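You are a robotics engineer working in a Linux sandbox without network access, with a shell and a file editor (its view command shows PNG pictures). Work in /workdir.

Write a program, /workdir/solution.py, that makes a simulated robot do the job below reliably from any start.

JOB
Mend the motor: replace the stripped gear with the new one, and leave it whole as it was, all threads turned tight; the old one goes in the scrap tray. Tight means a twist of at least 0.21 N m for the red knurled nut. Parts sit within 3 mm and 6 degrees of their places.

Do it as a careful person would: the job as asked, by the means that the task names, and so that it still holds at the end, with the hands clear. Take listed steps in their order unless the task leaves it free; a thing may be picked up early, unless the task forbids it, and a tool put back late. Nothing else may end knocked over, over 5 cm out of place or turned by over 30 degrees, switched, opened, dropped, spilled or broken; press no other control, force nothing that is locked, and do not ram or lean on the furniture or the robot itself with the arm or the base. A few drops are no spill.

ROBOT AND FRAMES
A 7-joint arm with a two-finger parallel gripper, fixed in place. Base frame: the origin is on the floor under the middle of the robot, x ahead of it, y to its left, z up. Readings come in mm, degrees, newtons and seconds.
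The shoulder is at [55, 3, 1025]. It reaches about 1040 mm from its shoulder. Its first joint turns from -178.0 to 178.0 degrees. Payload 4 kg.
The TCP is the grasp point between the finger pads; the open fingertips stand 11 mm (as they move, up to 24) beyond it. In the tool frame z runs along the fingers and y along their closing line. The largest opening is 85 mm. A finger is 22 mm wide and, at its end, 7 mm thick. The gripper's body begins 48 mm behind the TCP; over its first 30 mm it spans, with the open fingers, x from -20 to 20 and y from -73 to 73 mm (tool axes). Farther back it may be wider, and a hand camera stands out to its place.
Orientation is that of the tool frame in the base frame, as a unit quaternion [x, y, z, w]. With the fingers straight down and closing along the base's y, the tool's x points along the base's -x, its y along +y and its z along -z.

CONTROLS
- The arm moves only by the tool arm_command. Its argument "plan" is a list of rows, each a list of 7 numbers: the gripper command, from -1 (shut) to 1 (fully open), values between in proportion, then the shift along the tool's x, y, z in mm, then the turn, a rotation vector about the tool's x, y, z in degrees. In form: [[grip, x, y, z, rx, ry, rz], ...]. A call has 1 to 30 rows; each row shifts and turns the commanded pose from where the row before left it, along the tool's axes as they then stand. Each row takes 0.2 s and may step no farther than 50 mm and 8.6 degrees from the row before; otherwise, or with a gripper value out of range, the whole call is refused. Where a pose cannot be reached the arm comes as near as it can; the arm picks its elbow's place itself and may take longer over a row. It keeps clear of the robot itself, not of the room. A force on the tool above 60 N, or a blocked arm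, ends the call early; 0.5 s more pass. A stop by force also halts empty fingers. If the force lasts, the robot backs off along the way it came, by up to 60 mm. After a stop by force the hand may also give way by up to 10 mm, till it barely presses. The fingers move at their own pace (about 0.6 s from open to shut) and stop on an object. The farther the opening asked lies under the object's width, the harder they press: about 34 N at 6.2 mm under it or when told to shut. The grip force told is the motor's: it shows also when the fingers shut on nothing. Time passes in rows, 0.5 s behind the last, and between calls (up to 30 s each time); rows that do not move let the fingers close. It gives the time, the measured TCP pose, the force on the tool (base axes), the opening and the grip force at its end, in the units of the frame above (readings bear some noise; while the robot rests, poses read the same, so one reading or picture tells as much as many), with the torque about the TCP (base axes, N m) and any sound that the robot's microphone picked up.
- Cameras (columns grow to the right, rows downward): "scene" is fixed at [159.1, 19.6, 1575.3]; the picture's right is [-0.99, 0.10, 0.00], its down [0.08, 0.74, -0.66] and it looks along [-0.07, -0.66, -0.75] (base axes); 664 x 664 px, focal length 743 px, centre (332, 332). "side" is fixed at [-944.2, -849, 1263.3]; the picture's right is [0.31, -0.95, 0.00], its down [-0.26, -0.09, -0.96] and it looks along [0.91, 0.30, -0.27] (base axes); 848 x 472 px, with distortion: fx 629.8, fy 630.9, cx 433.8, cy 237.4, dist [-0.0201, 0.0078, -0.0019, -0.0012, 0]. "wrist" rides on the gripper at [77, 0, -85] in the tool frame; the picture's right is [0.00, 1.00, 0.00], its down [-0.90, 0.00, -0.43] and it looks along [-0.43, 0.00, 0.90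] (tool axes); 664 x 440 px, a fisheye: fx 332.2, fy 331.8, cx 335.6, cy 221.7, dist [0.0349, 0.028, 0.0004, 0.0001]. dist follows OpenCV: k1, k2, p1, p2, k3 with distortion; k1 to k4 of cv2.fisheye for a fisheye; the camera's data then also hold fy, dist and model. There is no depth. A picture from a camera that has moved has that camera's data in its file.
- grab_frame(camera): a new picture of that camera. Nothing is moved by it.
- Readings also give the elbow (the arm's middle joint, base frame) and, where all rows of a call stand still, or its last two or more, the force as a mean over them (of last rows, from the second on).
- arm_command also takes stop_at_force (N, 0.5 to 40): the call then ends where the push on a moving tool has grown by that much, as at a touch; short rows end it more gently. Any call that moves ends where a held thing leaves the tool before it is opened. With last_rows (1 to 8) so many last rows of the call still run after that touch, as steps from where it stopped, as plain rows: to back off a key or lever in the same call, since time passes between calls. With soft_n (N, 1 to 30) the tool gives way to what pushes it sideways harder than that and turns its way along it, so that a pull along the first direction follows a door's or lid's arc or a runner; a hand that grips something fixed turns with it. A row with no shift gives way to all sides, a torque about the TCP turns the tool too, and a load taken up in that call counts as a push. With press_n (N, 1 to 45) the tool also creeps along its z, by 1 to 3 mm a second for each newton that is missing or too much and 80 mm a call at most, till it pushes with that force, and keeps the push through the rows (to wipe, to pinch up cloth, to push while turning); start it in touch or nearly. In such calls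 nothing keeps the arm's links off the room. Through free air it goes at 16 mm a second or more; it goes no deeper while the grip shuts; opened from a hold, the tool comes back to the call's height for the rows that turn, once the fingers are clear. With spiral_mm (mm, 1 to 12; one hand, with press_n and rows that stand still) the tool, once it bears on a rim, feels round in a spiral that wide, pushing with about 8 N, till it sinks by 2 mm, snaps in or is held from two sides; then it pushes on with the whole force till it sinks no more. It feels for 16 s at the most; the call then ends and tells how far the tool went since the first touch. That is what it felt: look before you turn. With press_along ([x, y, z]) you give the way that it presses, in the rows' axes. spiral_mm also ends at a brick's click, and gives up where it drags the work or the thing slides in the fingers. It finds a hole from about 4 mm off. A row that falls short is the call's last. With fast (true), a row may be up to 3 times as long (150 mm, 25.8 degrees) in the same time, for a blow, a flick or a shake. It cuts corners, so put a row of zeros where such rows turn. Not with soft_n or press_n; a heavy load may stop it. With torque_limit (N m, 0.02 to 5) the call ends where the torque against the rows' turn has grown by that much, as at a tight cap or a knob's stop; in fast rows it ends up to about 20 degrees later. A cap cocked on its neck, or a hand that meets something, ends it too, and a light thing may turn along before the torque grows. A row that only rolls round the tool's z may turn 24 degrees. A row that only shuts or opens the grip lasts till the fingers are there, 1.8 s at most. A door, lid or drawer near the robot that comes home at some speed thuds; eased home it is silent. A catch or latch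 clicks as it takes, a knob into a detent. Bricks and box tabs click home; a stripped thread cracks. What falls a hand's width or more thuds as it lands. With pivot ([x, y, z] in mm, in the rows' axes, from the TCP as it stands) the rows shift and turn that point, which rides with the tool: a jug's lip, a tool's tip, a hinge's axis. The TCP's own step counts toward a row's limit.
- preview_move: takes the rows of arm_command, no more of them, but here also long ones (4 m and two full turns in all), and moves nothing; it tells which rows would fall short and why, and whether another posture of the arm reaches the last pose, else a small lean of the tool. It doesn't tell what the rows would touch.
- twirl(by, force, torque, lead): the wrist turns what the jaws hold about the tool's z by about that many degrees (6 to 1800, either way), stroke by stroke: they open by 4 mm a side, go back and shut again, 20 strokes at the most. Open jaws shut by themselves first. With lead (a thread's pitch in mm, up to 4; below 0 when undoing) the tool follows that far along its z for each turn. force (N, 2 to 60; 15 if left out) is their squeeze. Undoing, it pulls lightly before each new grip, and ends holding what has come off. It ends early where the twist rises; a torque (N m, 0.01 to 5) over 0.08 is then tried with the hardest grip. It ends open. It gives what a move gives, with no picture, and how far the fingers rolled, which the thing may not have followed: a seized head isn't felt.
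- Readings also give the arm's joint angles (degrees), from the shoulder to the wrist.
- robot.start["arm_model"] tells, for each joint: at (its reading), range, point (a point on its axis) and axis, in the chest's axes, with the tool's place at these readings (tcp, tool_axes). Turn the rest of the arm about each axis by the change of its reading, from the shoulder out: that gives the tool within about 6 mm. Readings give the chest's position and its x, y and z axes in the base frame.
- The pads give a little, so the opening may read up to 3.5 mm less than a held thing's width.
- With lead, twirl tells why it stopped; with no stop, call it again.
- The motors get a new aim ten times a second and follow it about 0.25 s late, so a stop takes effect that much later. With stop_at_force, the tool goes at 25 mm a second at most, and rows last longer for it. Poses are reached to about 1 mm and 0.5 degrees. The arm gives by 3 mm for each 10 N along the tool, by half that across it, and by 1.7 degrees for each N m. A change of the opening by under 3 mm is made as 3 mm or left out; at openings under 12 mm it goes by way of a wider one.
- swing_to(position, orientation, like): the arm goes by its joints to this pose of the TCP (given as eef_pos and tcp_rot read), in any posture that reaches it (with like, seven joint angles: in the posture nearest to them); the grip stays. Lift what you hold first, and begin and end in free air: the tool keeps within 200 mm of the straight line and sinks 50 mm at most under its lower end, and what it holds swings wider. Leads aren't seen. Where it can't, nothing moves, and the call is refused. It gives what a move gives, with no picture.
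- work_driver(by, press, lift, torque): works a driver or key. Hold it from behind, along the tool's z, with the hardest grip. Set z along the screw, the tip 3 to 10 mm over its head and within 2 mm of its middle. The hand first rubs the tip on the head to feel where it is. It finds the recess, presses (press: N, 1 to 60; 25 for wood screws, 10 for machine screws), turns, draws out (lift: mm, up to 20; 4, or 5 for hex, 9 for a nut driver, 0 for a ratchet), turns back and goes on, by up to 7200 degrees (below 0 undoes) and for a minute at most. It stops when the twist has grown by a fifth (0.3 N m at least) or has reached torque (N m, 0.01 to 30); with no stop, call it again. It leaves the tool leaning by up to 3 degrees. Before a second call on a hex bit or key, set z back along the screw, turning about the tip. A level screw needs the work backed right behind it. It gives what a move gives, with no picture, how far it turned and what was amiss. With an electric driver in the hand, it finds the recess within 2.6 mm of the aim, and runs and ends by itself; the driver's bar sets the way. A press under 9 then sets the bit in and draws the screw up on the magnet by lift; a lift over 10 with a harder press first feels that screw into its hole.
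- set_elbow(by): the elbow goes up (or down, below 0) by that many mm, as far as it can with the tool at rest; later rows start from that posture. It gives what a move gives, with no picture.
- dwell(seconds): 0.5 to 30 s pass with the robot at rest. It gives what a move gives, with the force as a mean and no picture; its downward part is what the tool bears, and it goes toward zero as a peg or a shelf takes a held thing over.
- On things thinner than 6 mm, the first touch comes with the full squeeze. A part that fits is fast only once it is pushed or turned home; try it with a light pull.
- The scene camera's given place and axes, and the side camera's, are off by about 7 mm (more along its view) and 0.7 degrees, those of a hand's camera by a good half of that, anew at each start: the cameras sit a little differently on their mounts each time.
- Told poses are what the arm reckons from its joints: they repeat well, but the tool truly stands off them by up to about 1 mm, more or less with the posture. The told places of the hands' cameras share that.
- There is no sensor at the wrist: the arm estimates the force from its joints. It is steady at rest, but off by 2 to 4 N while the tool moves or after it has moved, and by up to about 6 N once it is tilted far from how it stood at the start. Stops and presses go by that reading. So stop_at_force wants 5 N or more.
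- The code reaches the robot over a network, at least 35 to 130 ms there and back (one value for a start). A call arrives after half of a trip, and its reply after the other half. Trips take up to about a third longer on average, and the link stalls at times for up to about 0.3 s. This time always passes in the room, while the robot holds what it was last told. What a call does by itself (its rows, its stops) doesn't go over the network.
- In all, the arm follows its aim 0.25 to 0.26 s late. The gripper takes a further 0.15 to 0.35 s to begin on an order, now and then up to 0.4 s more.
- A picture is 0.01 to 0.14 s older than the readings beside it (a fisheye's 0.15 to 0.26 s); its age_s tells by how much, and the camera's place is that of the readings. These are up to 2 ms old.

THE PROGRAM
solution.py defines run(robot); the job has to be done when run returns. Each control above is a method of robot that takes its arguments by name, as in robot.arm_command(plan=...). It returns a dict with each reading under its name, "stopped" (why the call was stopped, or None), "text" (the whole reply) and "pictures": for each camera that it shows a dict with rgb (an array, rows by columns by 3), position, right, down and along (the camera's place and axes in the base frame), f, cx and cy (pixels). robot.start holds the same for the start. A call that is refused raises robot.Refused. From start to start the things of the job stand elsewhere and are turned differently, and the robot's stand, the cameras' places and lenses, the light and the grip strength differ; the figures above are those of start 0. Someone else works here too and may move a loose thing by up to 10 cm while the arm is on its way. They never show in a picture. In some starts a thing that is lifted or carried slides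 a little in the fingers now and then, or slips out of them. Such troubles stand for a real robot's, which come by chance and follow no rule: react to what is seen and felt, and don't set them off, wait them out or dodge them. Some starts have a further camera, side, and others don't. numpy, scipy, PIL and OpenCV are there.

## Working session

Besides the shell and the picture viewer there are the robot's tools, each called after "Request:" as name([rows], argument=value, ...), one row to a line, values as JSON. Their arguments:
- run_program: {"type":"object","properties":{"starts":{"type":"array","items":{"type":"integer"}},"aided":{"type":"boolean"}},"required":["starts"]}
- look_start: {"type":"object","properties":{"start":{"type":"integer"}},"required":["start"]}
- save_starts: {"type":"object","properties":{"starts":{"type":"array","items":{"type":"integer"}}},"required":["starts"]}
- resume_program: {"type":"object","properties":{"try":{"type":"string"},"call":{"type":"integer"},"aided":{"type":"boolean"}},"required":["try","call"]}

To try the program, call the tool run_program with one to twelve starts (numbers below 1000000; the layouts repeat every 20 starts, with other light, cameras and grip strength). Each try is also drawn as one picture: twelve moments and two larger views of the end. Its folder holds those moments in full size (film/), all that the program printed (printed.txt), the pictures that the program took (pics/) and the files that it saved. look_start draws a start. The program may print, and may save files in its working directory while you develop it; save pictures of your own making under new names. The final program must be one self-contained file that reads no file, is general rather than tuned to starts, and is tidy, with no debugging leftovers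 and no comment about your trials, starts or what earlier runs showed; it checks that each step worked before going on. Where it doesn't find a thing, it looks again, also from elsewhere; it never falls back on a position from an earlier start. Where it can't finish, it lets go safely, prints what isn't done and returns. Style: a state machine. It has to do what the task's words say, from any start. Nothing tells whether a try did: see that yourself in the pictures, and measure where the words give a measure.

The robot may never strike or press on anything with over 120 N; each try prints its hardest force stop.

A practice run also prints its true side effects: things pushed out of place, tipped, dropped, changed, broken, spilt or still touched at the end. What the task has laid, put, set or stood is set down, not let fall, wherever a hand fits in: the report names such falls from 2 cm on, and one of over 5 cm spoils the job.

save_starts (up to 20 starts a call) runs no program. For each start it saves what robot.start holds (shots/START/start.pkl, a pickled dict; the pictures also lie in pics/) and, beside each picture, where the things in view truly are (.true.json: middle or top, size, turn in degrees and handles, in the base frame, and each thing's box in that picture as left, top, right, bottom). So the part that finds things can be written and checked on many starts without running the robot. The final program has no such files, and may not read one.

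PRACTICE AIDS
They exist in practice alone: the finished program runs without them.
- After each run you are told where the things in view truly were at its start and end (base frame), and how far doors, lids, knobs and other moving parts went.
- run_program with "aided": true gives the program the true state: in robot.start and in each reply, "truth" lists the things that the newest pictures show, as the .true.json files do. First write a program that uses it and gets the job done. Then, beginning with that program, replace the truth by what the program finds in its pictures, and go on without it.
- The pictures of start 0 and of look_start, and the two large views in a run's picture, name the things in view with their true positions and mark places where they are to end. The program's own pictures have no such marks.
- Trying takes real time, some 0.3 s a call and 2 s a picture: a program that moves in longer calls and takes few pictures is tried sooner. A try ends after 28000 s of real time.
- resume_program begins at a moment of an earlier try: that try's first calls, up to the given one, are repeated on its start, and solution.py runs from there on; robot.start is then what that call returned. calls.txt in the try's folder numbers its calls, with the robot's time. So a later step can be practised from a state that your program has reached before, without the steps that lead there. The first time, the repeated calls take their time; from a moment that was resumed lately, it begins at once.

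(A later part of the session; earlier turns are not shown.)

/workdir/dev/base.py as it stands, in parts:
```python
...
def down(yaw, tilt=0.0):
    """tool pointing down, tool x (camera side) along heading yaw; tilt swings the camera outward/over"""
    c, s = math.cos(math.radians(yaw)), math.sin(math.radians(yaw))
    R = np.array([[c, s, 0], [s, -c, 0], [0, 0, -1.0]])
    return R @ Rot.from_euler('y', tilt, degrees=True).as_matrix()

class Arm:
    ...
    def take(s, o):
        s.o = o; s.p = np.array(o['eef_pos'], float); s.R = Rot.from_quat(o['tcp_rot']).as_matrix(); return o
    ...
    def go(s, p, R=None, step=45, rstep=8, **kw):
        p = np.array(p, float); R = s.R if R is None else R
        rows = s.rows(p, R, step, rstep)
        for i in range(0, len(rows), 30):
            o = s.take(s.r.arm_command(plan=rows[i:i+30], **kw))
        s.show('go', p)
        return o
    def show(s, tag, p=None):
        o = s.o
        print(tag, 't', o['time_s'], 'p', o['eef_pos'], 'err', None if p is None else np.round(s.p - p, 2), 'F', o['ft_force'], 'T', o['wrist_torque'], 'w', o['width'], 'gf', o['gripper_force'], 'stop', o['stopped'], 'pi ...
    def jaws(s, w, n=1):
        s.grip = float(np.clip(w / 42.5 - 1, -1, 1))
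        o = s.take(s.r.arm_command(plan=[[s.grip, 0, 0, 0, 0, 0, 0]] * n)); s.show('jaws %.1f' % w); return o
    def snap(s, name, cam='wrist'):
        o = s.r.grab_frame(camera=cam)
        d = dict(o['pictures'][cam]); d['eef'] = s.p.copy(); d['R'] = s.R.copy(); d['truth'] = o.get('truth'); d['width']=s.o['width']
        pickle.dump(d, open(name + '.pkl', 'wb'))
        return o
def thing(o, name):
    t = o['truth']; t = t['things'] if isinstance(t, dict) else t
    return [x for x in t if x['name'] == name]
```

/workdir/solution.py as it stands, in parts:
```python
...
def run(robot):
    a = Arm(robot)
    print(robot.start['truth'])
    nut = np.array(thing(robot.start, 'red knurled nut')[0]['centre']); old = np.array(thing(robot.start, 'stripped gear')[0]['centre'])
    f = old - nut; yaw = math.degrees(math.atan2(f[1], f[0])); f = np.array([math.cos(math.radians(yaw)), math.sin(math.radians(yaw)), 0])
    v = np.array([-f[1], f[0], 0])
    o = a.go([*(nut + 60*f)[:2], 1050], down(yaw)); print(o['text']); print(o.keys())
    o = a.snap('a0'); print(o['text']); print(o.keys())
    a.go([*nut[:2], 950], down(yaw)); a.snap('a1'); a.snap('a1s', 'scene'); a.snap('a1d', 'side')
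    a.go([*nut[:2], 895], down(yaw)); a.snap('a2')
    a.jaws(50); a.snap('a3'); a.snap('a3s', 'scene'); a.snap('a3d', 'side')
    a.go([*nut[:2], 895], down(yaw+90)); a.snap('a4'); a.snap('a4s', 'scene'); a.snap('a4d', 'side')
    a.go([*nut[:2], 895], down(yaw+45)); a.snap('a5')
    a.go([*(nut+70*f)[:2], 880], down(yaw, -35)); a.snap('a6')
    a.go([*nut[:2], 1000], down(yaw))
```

View /tmp/m.png

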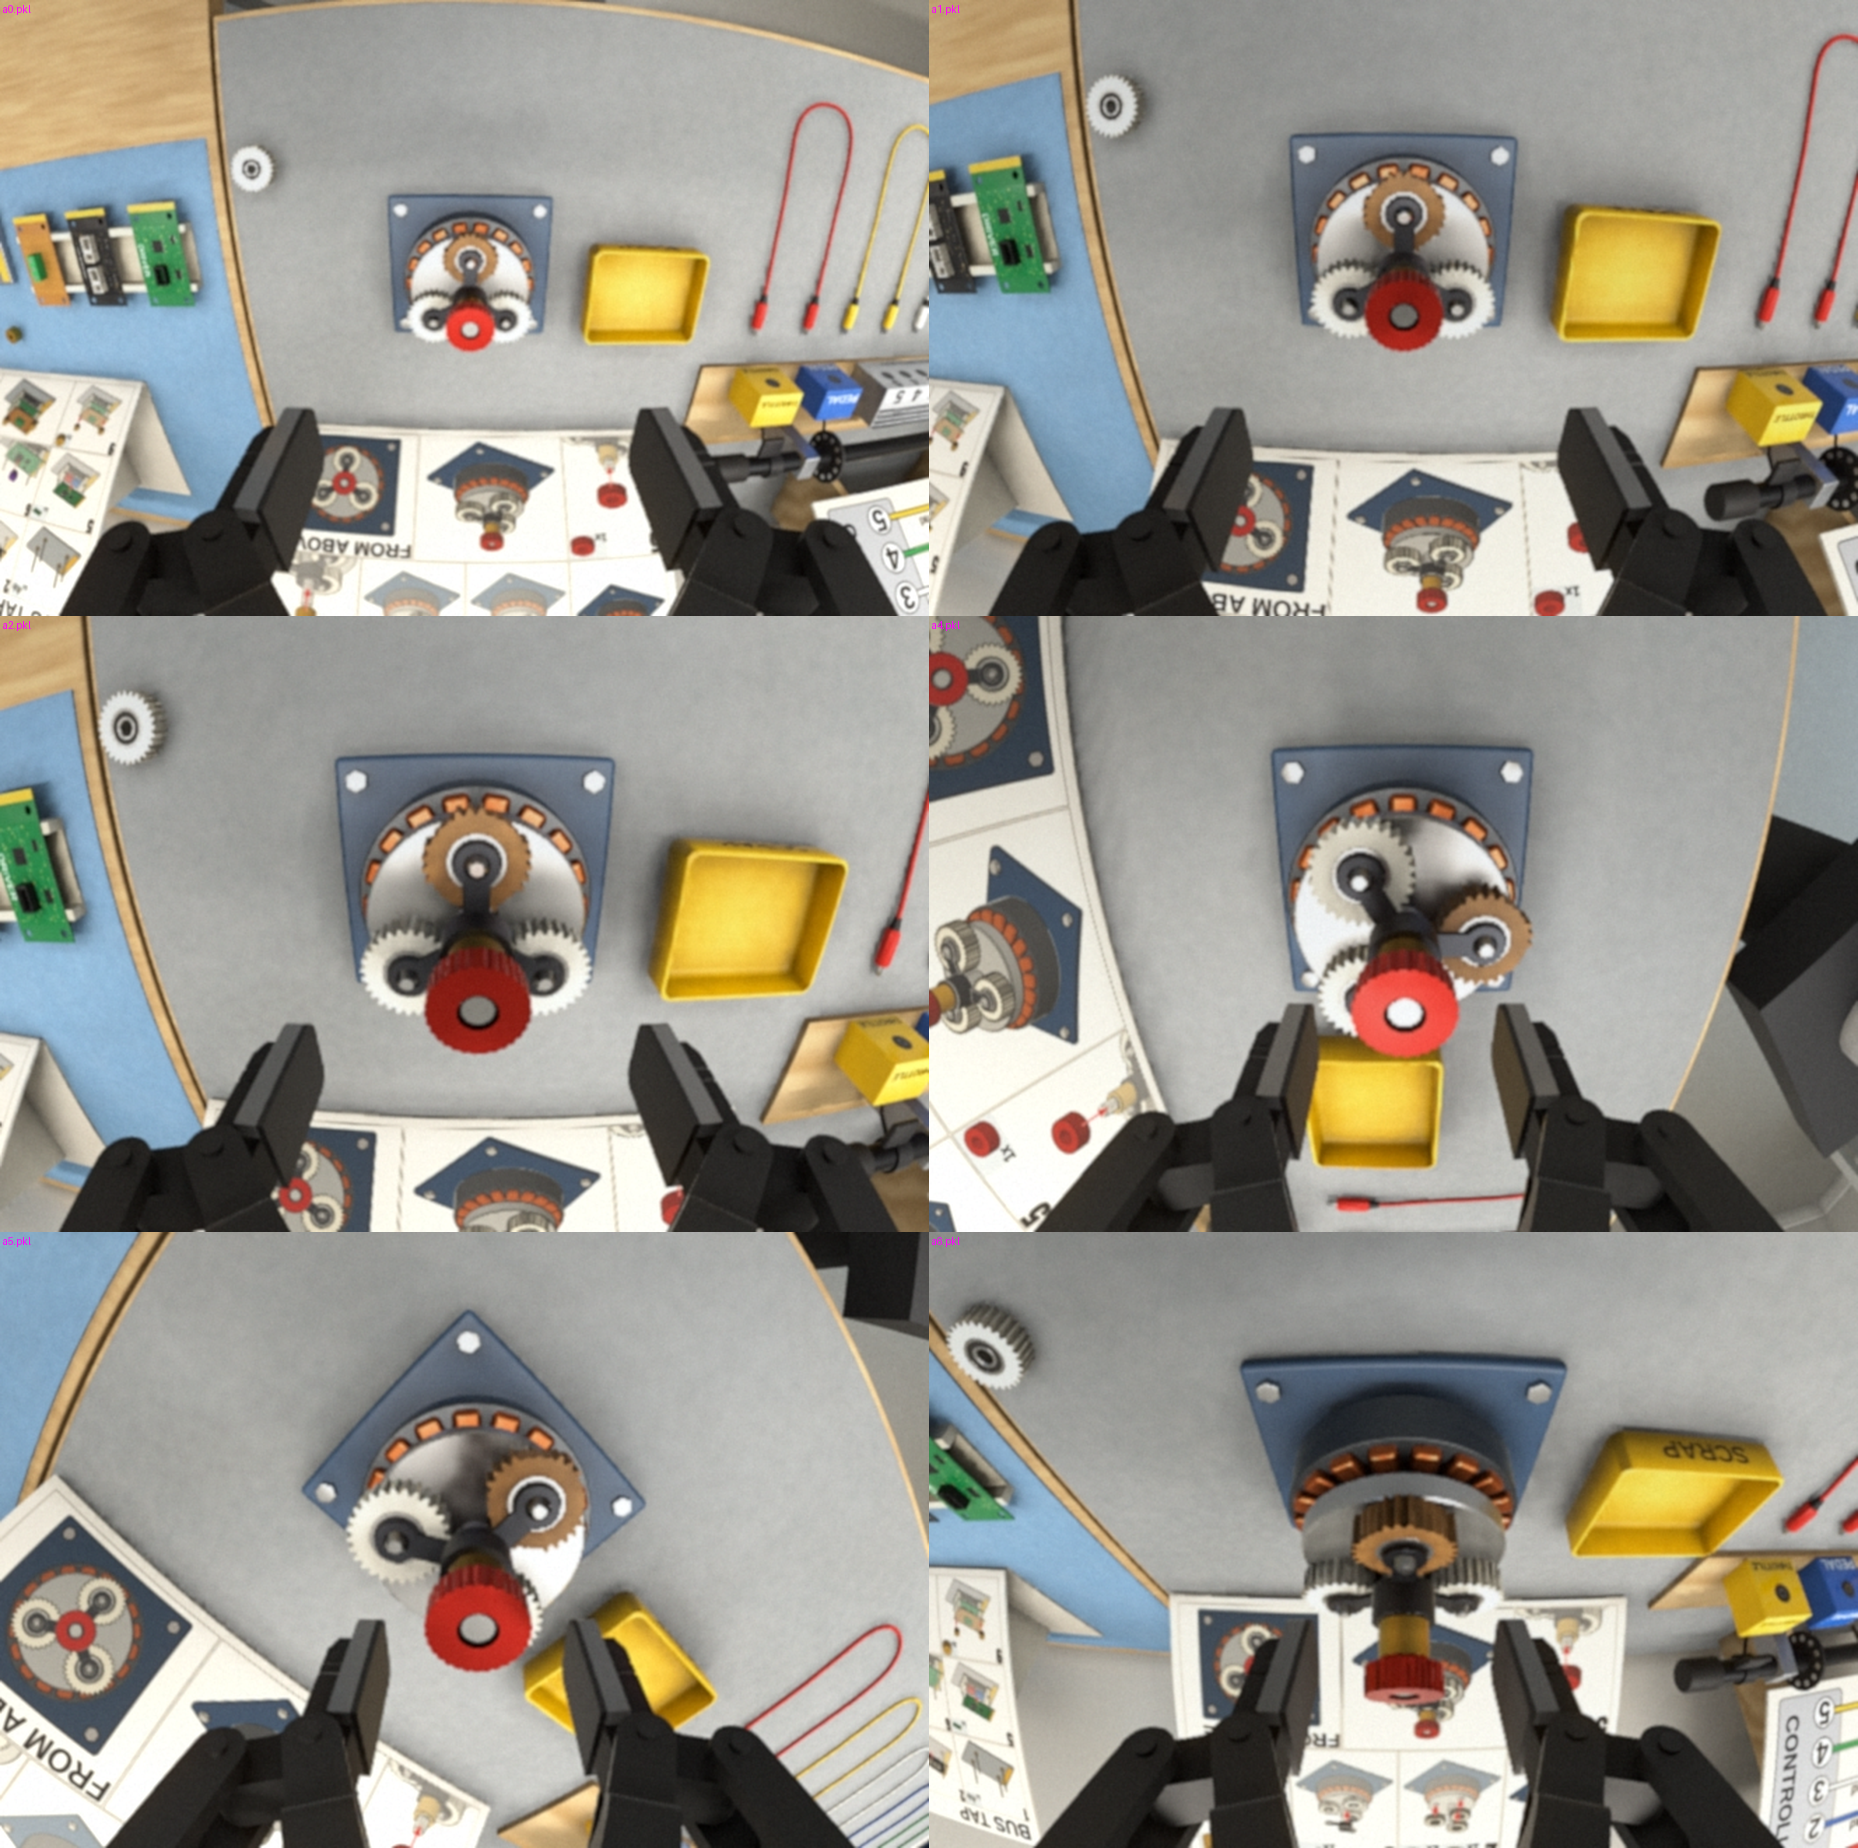

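View /tmp/m2.png

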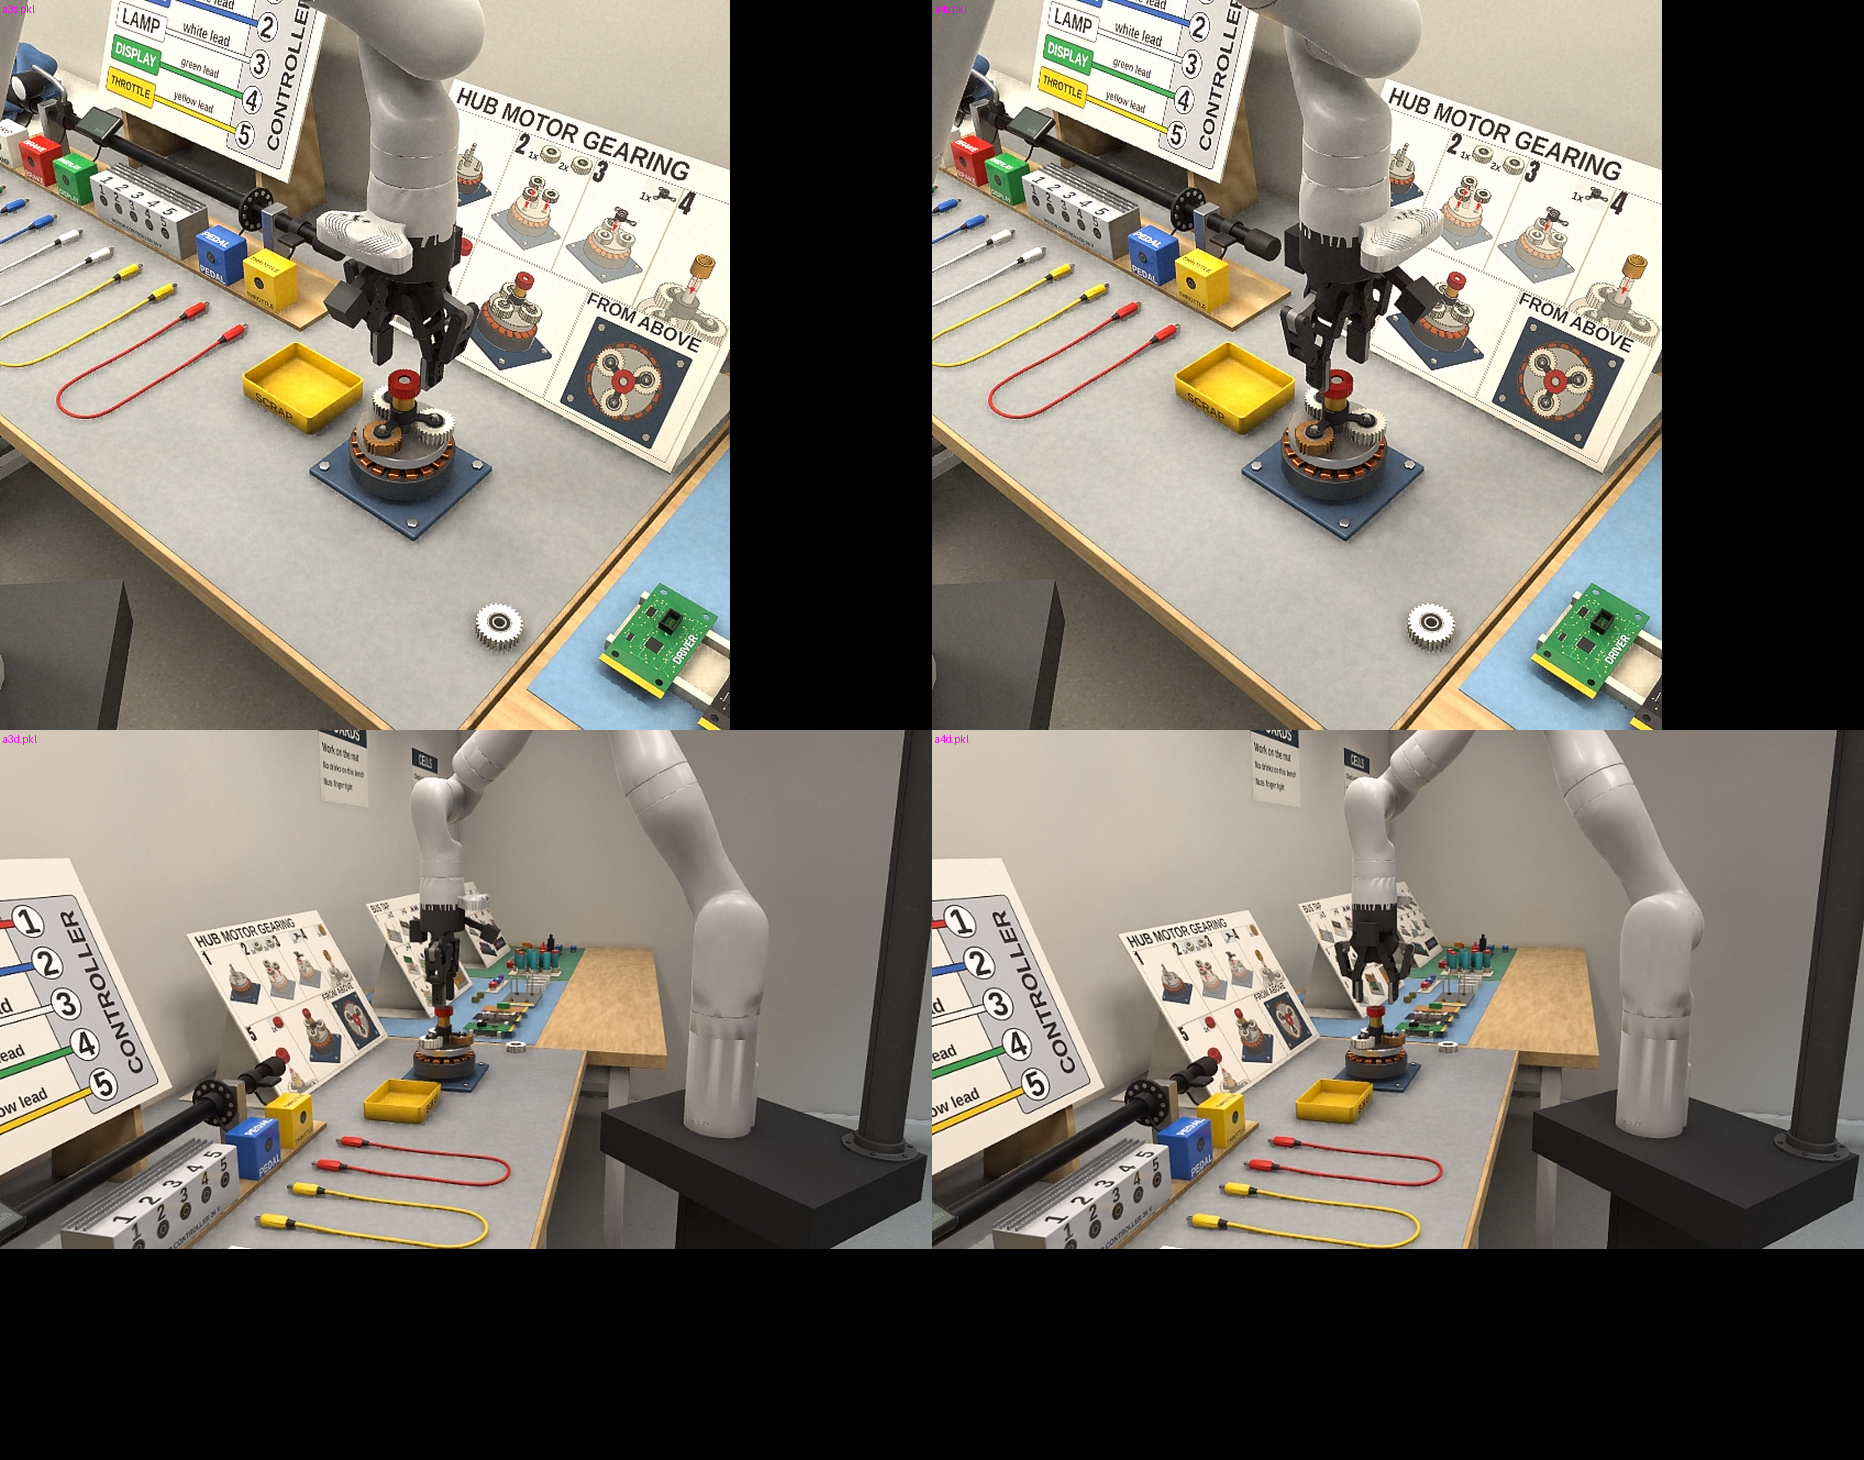

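```bash
cd /workdir; cat > dev/e2.py <<'E'
def tr(a, *names):
    o = a.r.grab_frame(camera='wrist')
    for n in names: print('   TRUE', n, [(t['centre'], t['yaw'], t['tilt']) for t in thing(o, n) if 'centre' in t])
def run(robot):
    a = Arm(robot)
    nut = np.array(thing(robot.start, 'red knurled nut')[0]['centre']); old = np.array(thing(robot.start, 'stripped gear')[0]['centre'])
    yaw = 135; f = np.array([math.cos(math.radians(yaw)), math.sin(math.radians(yaw)), 0]); v = np.array([-f[1], f[0], 0])
    a.go([*(nut + 130*f)[:2], 950], down(yaw))
    for w in (50, 40, 32, 20):
        a.jaws(w)
        a.go([*(nut + 130*f)[:2], 775], down(yaw))
        a.go([*(nut + 130*f)[:2], 755], down(yaw), step=1, stop_at_force=6)
        a.take(robot.dwell(seconds=0.5)); a.show('dwell')
        a.go([*(nut + 130*f)[:2], 780], down(yaw))
    a.jaws(48)
    a.go([*(nut + 130*f)[:2], 920], down(yaw))
    a.go([*nut[:2], 920], down(yaw))
    a.go([*nut[:2], 877.5], down(yaw), stop_at_force=10); a.snap('b0')
    for k in range(4):
        o = a.take(robot.twirl(by=-360, force=30, torque=0.6, lead=-1.5)); print(o['text'].replace('\n', ' | '))
        tr(a, 'red knurled nut')
        if o['gripper_force'] > 3: break
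    a.snap('b1')
E
cat dev/base.py dev/e2.py > solution.py
```

```text
(no output)
```

Request:
run_program(starts=[12], aided=true)

```text
start 12: the program ran to its end; ended at 172 s after 35 calls; force stops 0; side effects: none; picture: runs/003_start12/film.png
truly, at the start (base frame, mm): new gear middle [86.0, -463.0, 748.0], turned 146.0 degrees; gear middle [277.0, -427.0, 812.0], turned -135.0 degrees; gear middle [315.0, -389.0, 812.0], turned -135.0 degrees; black retaining plate middle [279.0, -391.0, 828.0], turned -135.0 degrees; brass axle sleeve middle [285.0, -397.0, 844.0], turned -135.0 degrees; red knurled nut middle [285.0, -397.0, 859.0], turned -135.0 degrees; stripped gear middle [263.0, -375.0, 812.0], turned -135.0 degrees; scrap tray top [412.0, -298.0, 746.0], turned -135.0 degrees; scrap tray middle [412.0, -298.0, 756.0], turned -135.0 degrees; leaflet middle [482.0, -596.0, 875.0], turned -136.0 degrees; red lead plug middle [529.0, -214.0, 748.0], turned -135.0 degrees; red rig lead middle [464.0, -98.0, 745.0]
truly, at the end (base frame, mm): new gear middle [86.0, -463.0, 748.0], turned 146.0 degrees; gear middle [277.0, -427.0, 812.0], turned -135.0 degrees; gear middle [315.0, -389.0, 812.0], turned -135.0 degrees; black retaining plate middle [279.0, -391.0, 828.0], turned -135.0 degrees; brass axle sleeve middle [285.0, -397.0, 844.0], turned -135.0 degrees; red knurled nut middle [285.0, -397.0, 866.0], turned -136.0 degrees; stripped gear middle [263.0, -375.0, 812.0], turned -135.0 degrees; scrap tray top [412.0, -298.0, 746.0], turned -135.0 degrees; scrap tray middle [412.0, -298.0, 756.0], turned -135.0 degrees; leaflet middle [482.0, -596.0, 875.0], turned -136.0 degrees; green driver board middle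 [61.0, -596.0, 761.0], turned -45.0 degrees; red lead plug middle [529.0, -214.0, 748.0], turned -135.0 degrees; red rig lead middle [464.0, -98.0, 745.0]; red lead plug middle [580.0, -163.0, 748.0], turned -135.0 degrees; black interface board middle [-1.0, -658.0, 761.0], turned -45.0 degrees; board rest middle [1.0, -660.0, 749.0], turned -135.0 degrees
 None pics [] j [-49.9, 12.9, 20.0, 118.4, -5.8, 49.5, -151.5]
go t 34.9 p [284.8, -397.5, 918.3] err [-0.2 -0.5 -1.7] F [0.8, 2.0, -1.3] T [-0.3, 0.17, 0.05] w 48.0 gf 0.0 stop None pics [] j [-49.1, 27.7, 16.9, 96.0, -9.1, 57.9, -156.2]
go t 37.1 p [284.8, -397.6, 877.6] err [-0.2 -0.6  0.1] F [0.8, 0.8, -1.7] T [-0.08, 0.07, 0.11] w 48.0 gf 0.1 stop None pics [] j [-50.5, 30.9, 14.9, 99.2, -9.7, 51.2, -155.7]
time_s: 65.4 | eef_pos: [284.8, -396.6, 879.9] | tcp_rot: [0.923, -0.385, 0.001, -0.001] | ft_force: [-0.4, 1.5, -2.0] | mean force: [-0.4, 1.52, -1.93] | wrist_torque: [-0.19, -0.16, -0.15] | width: 47.7 | gripper_force: 0.1 | joint angles: [-72.6, 31.7, -17.7, 98.5, 11.7, 51.6, 4.7] | elbow: [120.0, -211.1, 1384.0] | chest position: [-0.1, 0.2, 1024.8] | chest axes: [[1.0, 0.0, 0.0], [0.0, 1.0, 0.0], [0.0, 0.0, 1.0]] | fingers rolled: -360.0 | strokes: 3
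   TRUE red knurled nut [([285.0, -397.0, 861.0], -135.0, 0)]
time_s: 94.4 | eef_pos: [285.2, -396.6, 882.0] | tcp_rot: [0.383, 0.924, 0.0, -0.002] | ft_force: [0.4, 1.4, -2.1] | mean force: [0.38, 1.43, -2.14] | wrist_torque: [0.06, 0.07, -0.13] | width: 47.7 | gripper_force: 0.1 | joint angles: [-94.7, 43.8, -57.5, 97.2, 41.2, 62.9, 159.3] | elbow: [27.9, -286.0, 1332.1] | chest position: [-0.1, 0.2, 1024.8] | chest axes: [[1.0, 0.0, 0.0], [0.0, 1.0, 0.0], [0.0, 0.0, 1.0]] | fingers rolled: -360.0 | strokes: 3
   TRUE red knurled nut [([285.0, -397.0, 863.0], -135.0, 0)]
time_s: 133.1 | eef_pos: [285.2, -396.4, 884.0] | tcp_rot: [0.381, 0.925, -0.002, 0.0] | ft_force: [-0.1, -0.6, -0.6] | mean force: [-0.11, -0.59, -0.6] | wrist_torque: [0.2, -0.1, -0.01] | width: 47.7 | gripper_force: 0.0 | joint angles: [-93.6, 42.0, -54.6, 97.5, 38.7, 61.2, 161.5] | elbow: [34.0, -276.9, 1340.9] | chest position: [-0.1, 0.2, 1024.8] | chest axes: [[1.0, 0.0, 0.0], [0.0, 1.0, 0.0], [0.0, 0.0, 1.0]] | fingers rolled: -360.0 | strokes: 3
   TRUE red knurled nut [([285.0, -397.0, 864.0], -135.0, 0)]
time_s: 171.5 | eef_pos: [285.2, -396.9, 886.1] | tcp_rot: [0.384, 0.923, 0.002, 0.001] | ft_force: [-0.5, 0.3, -1.9] | mean force: [-0.54, 0.33, -1.87] | wrist_torque: [0.06, -0.16, 0.03] | width: 47.7 | gripper_force: 0.0 | joint angles: [-94.0, 42.1, -55.2, 97.0, 38.4, 61.8, 161.5] | elbow: [31.9, -277.0, 1339.9] | chest position: [-0.1, 0.2, 1024.8] | chest axes: [[1.0, 0.0, 0.0], [0.0, 1.0, 0.0], [0.0, 0.0, 1.0]] | fingers rolled: -360.0 | strokes: 3
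   TRUE red knurled nut [([285.0, -397.0, 866.0], -136.0, 0)]
```

```bash
cd /workdir; cat $(ls -d runs/* | tail -1)/printed.txt | sed 's/ pics.*//; s/| chest.*\]\]//' 
```

```text
go t 1.8 p [193.2, -304.6, 949.7] err [ 0.12  0.48 -0.3 ] F [1.2, 0.6, -2.1] T [0.08, 0.04, -0.11] w 85.2 gf 0.0 stop None
jaws 50.0 t 3.1 p [193.2, -304.5, 950.6] err None F [0.6, 0.7, -1.6] T [0.04, -0.04, -0.18] w 50.1 gf 0.0 stop None
go t 4.5 p [193.8, -304.9, 775.2] err [0.72 0.18 0.2 ] F [-1.0, 0.2, 0.3] T [0.26, -0.29, -0.04] w 50.1 gf 0.0 stop None
go t 8.3 p [193.8, -305.3, 763.0] err [ 0.72 -0.22  8.  ] F [-0.6, 0.2, 0.0] T [0.2, -0.34, 0.05] w 50.1 gf 0.1 stop stopped in row 16: the force on the tool changed by as much as was asked; the commanded pose now lies on the row's line, as far along as the tool got
dwell t 9.3 p [193.7, -305.4, 763.0] err None F [-0.7, 0.4, -0.3] T [0.2, -0.35, 0.04] w 50.1 gf 0.0 stop None
go t 10.1 p [193.2, -304.6, 780.4] err [0.12 0.48 0.4 ] F [-0.8, 0.7, -2.3] T [0.02, -0.23, -0.13] w 50.1 gf 0.0 stop None
jaws 40.0 t 11.2 p [192.6, -304.6, 779.2] err None F [-1.0, 0.2, -1.6] T [0.08, -0.22, -0.04] w 39.9 gf 0.1 stop None
go t 12.0 p [193.9, -304.8, 775.0] err [0.82 0.28 0.  ] F [-0.1, 0.0, -1.1] T [0.16, -0.11, -0.05] w 39.9 gf 0.1 stop None
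go t 15.7 p [193.8, -305.6, 764.4] err [ 0.72 -0.52  9.4 ] F [1.0, 0.3, -1.5] T [0.04, -0.04, -0.2] w 40.5 gf 0.2 stop stopped in row 15: the force on the tool changed by as much as was asked; the commanded pose now lies on the row's line, as far along as the tool got
dwell t 16.7 p [193.6, -305.7, 764.4] err None F [0.8, 0.4, -1.8] T [0.03, -0.03, -0.19] w 40.5 gf 0.6 stop None
go t 17.5 p [192.7, -304.4, 780.0] err [-0.38  0.68  0.  ] F [-0.2, -0.5, -1.5] T [0.21, -0.02, -0.38] w 39.9 gf 0.1 stop None
jaws 32.0 t 18.7 p [192.8, -304.6, 780.0] err None F [-0.2, -0.6, -1.4] T [0.22, -0.03, -0.36] w 32.1 gf 0.0 stop None
go t 19.4 p [193.2, -305.1, 774.8] err [ 0.12 -0.02 -0.2 ] F [0.2, -1.3, -1.7] T [0.36, 0.05, -0.17] w 32.1 gf 0.1 stop None
go t 22.5 p [193.2, -305.0, 765.3] err [ 0.12  0.08 10.3 ] F [-0.2, 0.7, 0.1] T [0.0, -0.02, -0.19] w 32.1 gf 0.1 stop stopped in row 13: the force on the tool changed by as much as was asked; the commanded pose now lies on the row's line, as far along as the tool got
dwell t 23.6 p [193.2, -305.0, 765.3] err None F [-0.2, 0.8, -0.1] T [0.01, -0.01, -0.18] w 32.1 gf 0.0 stop None
go t 24.4 p [193.4, -304.8, 780.1] err [0.32 0.28 0.1 ] F [0.7, 0.6, -1.3] T [-0.03, -0.06, -0.13] w 32.1 gf 0.0 stop None
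jaws 20.0 t 25.5 p [193.3, -305.1, 780.0] err None F [0.7, 0.7, -1.3] T [-0.03, -0.03, -0.11] w 20.4 gf 0.0 stop None
go t 26.3 p [192.8, -305.4, 775.0] err [-0.28 -0.32  0.  ] F [0.0, 0.0, -1.1] T [0.12, -0.13, -0.08] w 20.1 gf 0.1 stop None
go t 29.1 p [192.7, -305.2, 766.1] err [-0.38 -0.12 11.1 ] F [0.5, -1.0, -0.5] T [0.27, -0.06, 0.04] w 20.1 gf 0.1 stop stopped in row 11: the force on the tool changed by as much as was asked; the commanded pose now lies on the row's line, as far along as the tool got
dwell t 30.1 p [192.7, -305.2, 766.1] err None F [0.5, -0.9, -0.9] T [0.28, -0.05, 0.04] w 20.1 gf 0.0 stop None
go t 30.9 p [193.1, -305.3, 779.9] err [ 0.02 -0.22 -0.1 ] F [0.7, -0.3, -2.3] T [0.22, 0.05, -0.12] w 20.1 gf 0.0 stop None
jaws 48.0 t 32.2 p [193.1, -305.4, 779.9] err None F [0.8, -0.2, -2.3] T [0.2, 0.06, -0.13] w 48.0 gf 0.1 stop None
go t 33.6 p [193.3, -304.6, 920.5] err [0.22 0.48 0.5 ] F [-0.2, -0.1, -1.9] T [0.12, -0.23, -0.13] w 48.0 gf 0.1 stop None
go t 34.9 p [284.8, -397.5, 918.3] err [-0.2 -0.5 -1.7] F [0.8, 2.0, -1.3] T [-0.3, 0.17, 0.05] w 48.0 gf 0.0 stop None
go t 37.1 p [284.8, -397.6, 877.6] err [-0.2 -0.6  0.1] F [0.8, 0.8, -1.7] T [-0.08, 0.07, 0.11] w 48.0 gf 0.1 stop None
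time_s: 65.4 | eef_pos: [284.8, -396.6, 879.9] | tcp_rot: [0.923, -0.385, 0.001, -0.001] | ft_force: [-0.4, 1.5, -2.0] | mean force: [-0.4, 1.52, -1.93] | wrist_torque: [-0.19, -0.16, -0.15] | width: 47.7 | gripper_force: 0.1 | joint angles: [-72.6, 31.7, -17.7, 98.5, 11.7, 51.6, 4.7] | elbow: [120.0, -211.1, 1384.0]  | fingers rolled: -360.0 | strokes: 3
   TRUE red knurled nut [([285.0, -397.0, 861.0], -135.0, 0)]
time_s: 94.4 | eef_pos: [285.2, -396.6, 882.0] | tcp_rot: [0.383, 0.924, 0.0, -0.002] | ft_force: [0.4, 1.4, -2.1] | mean force: [0.38, 1.43, -2.14] | wrist_torque: [0.06, 0.07, -0.13] | width: 47.7 | gripper_force: 0.1 | joint angles: [-94.7, 43.8, -57.5, 97.2, 41.2, 62.9, 159.3] | elbow: [27.9, -286.0, 1332.1]  | fingers rolled: -360.0 | strokes: 3
   TRUE red knurled nut [([285.0, -397.0, 863.0], -135.0, 0)]
time_s: 133.1 | eef_pos: [285.2, -396.4, 884.0] | tcp_rot: [0.381, 0.925, -0.002, 0.0] | ft_force: [-0.1, -0.6, -0.6] | mean force: [-0.11, -0.59, -0.6] | wrist_torque: [0.2, -0.1, -0.01] | width: 47.7 | gripper_force: 0.0 | joint angles: [-93.6, 42.0, -54.6, 97.5, 38.7, 61.2, 161.5] | elbow: [34.0, -276.9, 1340.9]  | fingers rolled: -360.0 | strokes: 3
   TRUE red knurled nut [([285.0, -397.0, 864.0], -135.0, 0)]
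time_s: 171.5 | eef_pos: [285.2, -396.9, 886.1] | tcp_rot: [0.384, 0.923, 0.002, 0.001] | ft_force: [-0.5, 0.3, -1.9] | mean force: [-0.54, 0.33, -1.87] | wrist_torque: [0.06, -0.16, 0.03] | width: 47.7 | gripper_force: 0.0 | joint angles: [-94.0, 42.1, -55.2, 97.0, 38.4, 61.8, 161.5] | elbow: [31.9, -277.0, 1339.9]  | fingers rolled: -360.0 | strokes: 3
   TRUE red knurled nut [([285.0, -397.0, 866.0], -136.0, 0)]
```

```bash
cd /workdir; tail -3 runs/003_start12/calls.txt; cat > dev/e3.py <<'E'
def tr(a, *names):
    o = a.r.grab_frame(camera='wrist')
    for n in names: print('   TRUE', n, [(t['centre'], t['yaw'], t['tilt']) for t in thing(o, n) if 'centre' in t])
def short(o): print(' | '.join(l for l in o['text'].split('\n') if not l.startswith(('chest', 'elbow'))))
def run(robot):
    a = Arm(robot); a.grip = 48/42.5-1
    nut = np.array([285, -397, 0.])
    yaw = 135; f = np.array([math.cos(math.radians(yaw)), math.sin(math.radians(yaw)), 0]); v = np.array([-f[1], f[0], 0])
    for k in range(8):
        o = a.take(robot.twirl(by=-360, force=20, lead=-1.75)); short(o)
        tr(a, 'red knurled nut')
        if o['gripper_force'] > 3: break
    a.snap('b1'); a.snap('b1s', 'scene')
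E
cat dev/base.py dev/e3.py > solution.py
```

```text
33 171.5 s twirl
34 171.6 s grab_frame
35 171.6 s grab_frame
```

Request:
resume_program(try="runs/003_start12", call=35, aided=true)

```text
start 12: the program ran to its end; ended at 268 s after 8 calls; force stops 0; side effects: hub nut is still touched; picture: runs/004_start12/film.png
truly, at the start (base frame, mm): new gear middle [86.0, -463.0, 748.0], turned 146.0 degrees; gear middle [277.0, -427.0, 812.0], turned -135.0 degrees; gear middle [315.0, -389.0, 812.0], turned -135.0 degrees; black retaining plate middle [279.0, -391.0, 828.0], turned -135.0 degrees; brass axle sleeve middle [285.0, -397.0, 844.0], turned -135.0 degrees; red knurled nut middle [285.0, -397.0, 859.0], turned -135.0 degrees; stripped gear middle [263.0, -375.0, 812.0], turned -135.0 degrees; scrap tray top [412.0, -298.0, 746.0], turned -135.0 degrees; scrap tray middle [412.0, -298.0, 756.0], turned -135.0 degrees; leaflet middle [482.0, -596.0, 875.0], turned -136.0 degrees; red lead plug middle [529.0, -214.0, 748.0], turned -135.0 degrees; red rig lead middle [464.0, -98.0, 745.0]
truly, at the end (base frame, mm): new gear middle [86.0, -463.0, 748.0], turned 146.0 degrees; gear middle [277.0, -427.0, 812.0], turned -135.0 degrees; gear middle [315.0, -389.0, 812.0], turned -135.0 degrees; black retaining plate middle [279.0, -391.0, 828.0], turned -135.0 degrees; brass axle sleeve middle [285.0, -397.0, 844.0], turned -135.0 degrees; red knurled nut middle [285.0, -396.0, 876.0], turned 63.0 degrees; stripped gear middle [263.0, -375.0, 812.0], turned -135.0 degrees; scrap tray top [412.0, -298.0, 746.0], turned -135.0 degrees; scrap tray middle [412.0, -298.0, 756.0], turned -135.0 degrees; leaflet middle [482.0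, -596.0, 875.0], turned -136.0 degrees; green driver board middle [61.0, -596.0, 761.0], turned -45.0 degrees; red lead plug middle [529.0, -214.0, 748.0], turned -135.0 degrees; red rig lead middle [464.0, -98.0, 745.0]; red lead plug middle [580.0, -163.0, 748.0], turned -135.0 degrees; black interface board middle [-1.0, -658.0, 761.0], turned -45.0 degrees; board rest middle [1.0, -660.0, 749.0], turned -135.0 degrees
time_s: 209.4 | eef_pos: [284.6, -395.9, 888.2] | tcp_rot: [0.385, 0.923, 0.0, -0.001] | ft_force: [1.1, -0.6, -1.7] | mean force: [1.14, -0.6, -1.75] | wrist_torque: [0.19, -0.09, -0.2] | width: 47.7 | gripper_force: 0.0 | joint angles: [-94.1, 42.1, -55.7, 97.0, 38.8, 62.4, 160.9] | fingers rolled: -360.0 | strokes: 3
   TRUE red knurled nut [([285.0, -397.0, 868.0], -136.0, 0)]
time_s: 247.8 | eef_pos: [284.7, -396.1, 889.9] | tcp_rot: [0.386, 0.923, -0.001, 0.001] | ft_force: [0.4, -1.3, -2.5] | mean force: [0.35, -1.27, -2.46] | wrist_torque: [0.3, -0.02, -0.14] | width: 47.7 | gripper_force: 0.1 | joint angles: [-94.0, 41.5, -55.1, 97.2, 38.2, 61.8, 161.3] | fingers rolled: -360.0 | strokes: 3
   TRUE red knurled nut [([285.0, -397.0, 870.0], -137.0, 0)]
time_s: 267.8 | eef_pos: [284.7, -396.2, 895.9] | tcp_rot: [0.22, 0.976, -0.002, 0.003] | ft_force: [0.3, 0.5, -1.5] | wrist_torque: [0.02, -0.04, -0.11] | width: 31.5 | gripper_force: 32.8 | joint angles: [-99.7, 49.1, -70.3, 96.7, 49.2, 70.4, 172.2] | fingers rolled: -200.0 | strokes: 2 | stopped: it has come off its thread and is still held
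   TRUE red knurled nut [([285.0, -396.0, 876.0], 63.0, 1)]
```

```bash
cd /workdir; cat > dev/base.py <<'E'
import math, pickle, time
import numpy as np, cv2
from scipy.spatial.transform import Rotation as Rot

def down(yaw, tilt=0.0):
    c, s = math.cos(math.radians(yaw)), math.sin(math.radians(yaw))
    R = np.array([[c, s, 0], [s, -c, 0], [0, 0, -1.0]])
    return R @ Rot.from_euler('y', tilt, degrees=True).as_matrix()
def tip(w): return math.sqrt(57.15**2 - (w/2-4.9)**2) - 32.65
def wrap(a): return (a + 180) % 360 - 180
class Arm:
    def __init__(s, robot):
        s.r = robot; s.take(robot.start); s.grip = 1.0; s.sync()
    def sync(s): s.cp = s.p.copy(); s.cR = s.R.copy()
    def take(s, o):
        s.o = o; s.p = np.array(o['eef_pos'], float); s.R = Rot.from_quat(o['tcp_rot']).as_matrix(); return o
    def send(s, rows, tag='', **kw):
        rows = [[float(x) for x in r] for r in rows]
        for i in range(0, len(rows), 30):
            part = rows[i:i+30]
            o = s.take(s.r.arm_command(plan=part, **kw))
            for r in part:
                s.cp = s.cp + s.cR @ np.array(r[1:4]); s.cR = s.cR @ Rot.from_rotvec(r[4:], degrees=True).as_matrix()
            if o['stopped'] or 'press_n' in kw: s.show(tag); s.sync(); return o
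        s.show(tag)
        return o
    def rows(s, p, R, step=45, rstep=8):
        rv = Rot.from_matrix(s.cR.T @ R).as_rotvec(degrees=True)
        n = max(1, math.ceil(np.linalg.norm(p - s.cp) / step), math.ceil(np.linalg.norm(rv) / rstep))
        out = []; Rk = s.cR; d = (p - s.cp) / n
        for k in range(n):
            out.append([s.grip, *(Rk.T @ d), *(rv / n)])
            Rk = Rk @ Rot.from_rotvec(rv / n, degrees=True).as_matrix()
        return out
    def go(s, p, R=None, step=45, rstep=8, **kw):
        p = np.array(p, float); R = s.cR if R is None else R
        return s.send(s.rows(p, R, step, rstep), 'go', **kw)
    def roll_rows(s, dyaw, dz=0.0):
        n = max(1, math.ceil(abs(dyaw) / 23.9))
        return [[s.grip, 0, 0, -dz / n, 0, 0, -dyaw / n]] * n
    def show(s, tag):
        o = s.o
        extra = {k: v for k, v in o.items() if k not in ('stopped', 'text', 'time_s', 'eef_pos', 'tcp_rot', 'ft_force', 'wrist_torque', 'width', 'gripper_force', 'joint angles', 'elbow', "joints allow a turn about the tool's z of", 'chest position', 'chest axes', 'truth', 'pictures', 'mean force')}
        print(tag, 't', o['time_s'], 'p', o['eef_pos'], 'e', np.round(s.p - s.cp, 1), np.round(Rot.from_matrix(s.R @ s.cR.T).as_rotvec(degrees=True), 1), 'F', o['ft_force'], 'T', o['wrist_torque'], 'w', o['width'], o['gripper_force'], 'j3,7', o['joint angles'][2], o['joint angles'][6], o['stopped'] or '', extra or '')
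    def set(s, w): s.grip = float(np.clip(w / 42.5 - 1, -1, 1)); return [[s.grip, 0, 0, 0, 0, 0, 0]]
    def jaws(s, w, n=1): return s.send(s.set(w) * n, 'jaws %.0f' % w)
    def snap(s, name, *names, cam='wrist'):
        o = s.r.grab_frame(camera=cam)
        d = dict(o['pictures'][cam]); d['eef'] = s.p.copy(); d['R'] = s.R.copy(); d['truth'] = o.get('truth'); d['width']=s.o['width']
        pickle.dump(d, open(name + '.pkl', 'wb'))
        print('SNAP', name, [(t['name'], t['centre'], t['yaw'], t['tilt']) for n in names for t in thing(o, n) if 'centre' in t])
        return o
def thing(o, name):
    t = o['truth']; t = t['things'] if isinstance(t, dict) else t
    return [x for x in t if x['name'] == name]
NUT, SLV, PLT, OLD, NEW = 'red knurled nut', 'brass axle sleeve', 'black retaining plate', 'stripped gear', 'new gear'
E
cat > dev/e4.py <<'E'
def run(robot):
    a = Arm(robot)
    c = np.array(thing(robot.start, NUT)[0]['centre']); c[2] = 0
    old = np.array(thing(robot.start, OLD)[0]['centre']); new = np.array(thing(robot.start, NEW)[0]['centre'])
    tray = np.array(thing(robot.start, 'scrap tray')[0]['top'])
    yaw = thing(robot.start, NUT)[0]['yaw'] + 270; f = np.array([math.cos(math.radians(yaw)), math.sin(math.radians(yaw)), 0]); v = np.array([-f[1], f[0], 0])
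    P = lambda u, w, z: c + u*f + w*v + [0, 0, z]
    a.go(P(60, 0, 1000), down(yaw)); a.snap('c00')
    a.set(44); a.go(P(0, 0, 900), down(yaw)); a.snap('c01')
    for k in range(1, 4):
        a.send(a.roll_rows(90), 'roll'); a.snap('c0%d' % (k+1))
    a.send(a.roll_rows(-230), 'roll')
    z = 877.0
    a.go(P(0, 0, z))
    for k in range(14):
        a.send(a.set(0) + a.roll_rows(239, 239/360*1.75), 'stroke'); z += 239/360*1.75
        if k >= 7:
            o = a.send([[a.grip, 0, 0, -2, 0, 0, 0]]*2, 'pull')
            if o['ft_force'][2] > -7: break
            a.send([[a.grip, 0, 0, 4, 0, 0, 0]], 'unpull')
        a.send(a.set(42) + a.roll_rows(-239), 'back')
    a.snap('c10', NUT)
    a.go(a.cp + [0, 0, 12]); a.send(a.roll_rows(-279), 'roll'); a.snap('c11', NUT)
    def park(name, tag, u, w, ztcp, opening):
        a.go(P(u, w, a.cp[2]), down(yaw)); a.go(P(u, w, ztcp + 6)); a.go(P(u, w, ztcp - 4), step=2, stop_at_force=6); a.snap(tag + 'a', name)
        a.jaws(opening); a.go(a.cp + [0, 0, 40]); a.snap(tag + 'b', name); a.go(P(u, w, 915))
    park(NUT, 'c12', 130, -70, 742 + 25, 46)
    a.set(34); a.go(P(0, 0, 915)); a.snap('c13'); a.go(P(0, 0, 838 + tip(20)), step=15); a.jaws(0); a.snap('c14', SLV)
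    a.go(P(0, 0, 905), step=8); a.snap('c15', SLV)
    park(SLV, 'c16', 130, 0, 742 + 26, 36)
    a.set(34); a.go(P(0, 0, 915)); a.snap('c17'); a.go(P(0, 0, 857), step=15); a.go(P(0, 0, 827 + tip(24)), step=3, stop_at_force=6); a.jaws(0); a.snap('c18', PLT)
    a.go(P(0, 0, 912), step=8); a.snap('c19', PLT)
    park(PLT, 'c20', 130, 75, 742 + 31, 36)
    a.set(50); a.go(P(31, 0, 915)); a.snap('c21'); a.go(P(31, 0, 860), step=15); a.snap('c22');  a.go(P(31, 0, 807 + tip(40)), step=5, stop_at_force=8); a.jaws(0); a.snap('c23', OLD)
    a.go(P(31, 0, 865), step=5); a.snap('c24', OLD)
    a.go(P(31, 0, 900)); a.go([tray[0], tray[1], 900]); a.go([tray[0], tray[1], 746 + 24 + 6]); a.go([tray[0], tray[1], 746 + 20], step=2, stop_at_force=6); a.jaws(48); a.go([tray[0], tray[1], 915]); a.snap('c25', OLD)
    a.go(P(31, 0, 900)); a.snap('c26')
    a.go(P(70, 0, 850), down(yaw, -30)); a.snap('c27'); a.snap('c27s', cam='scene')
    a.go(P(70, 0, 915), down(yaw)); a.go([new[0], new[1], 915]); a.set(56); a.go([new[0], new[1], 810]); a.snap('c28', NEW)
E
cat dev/base.py dev/e4.py > solution.py
```

```text
(no output)
```

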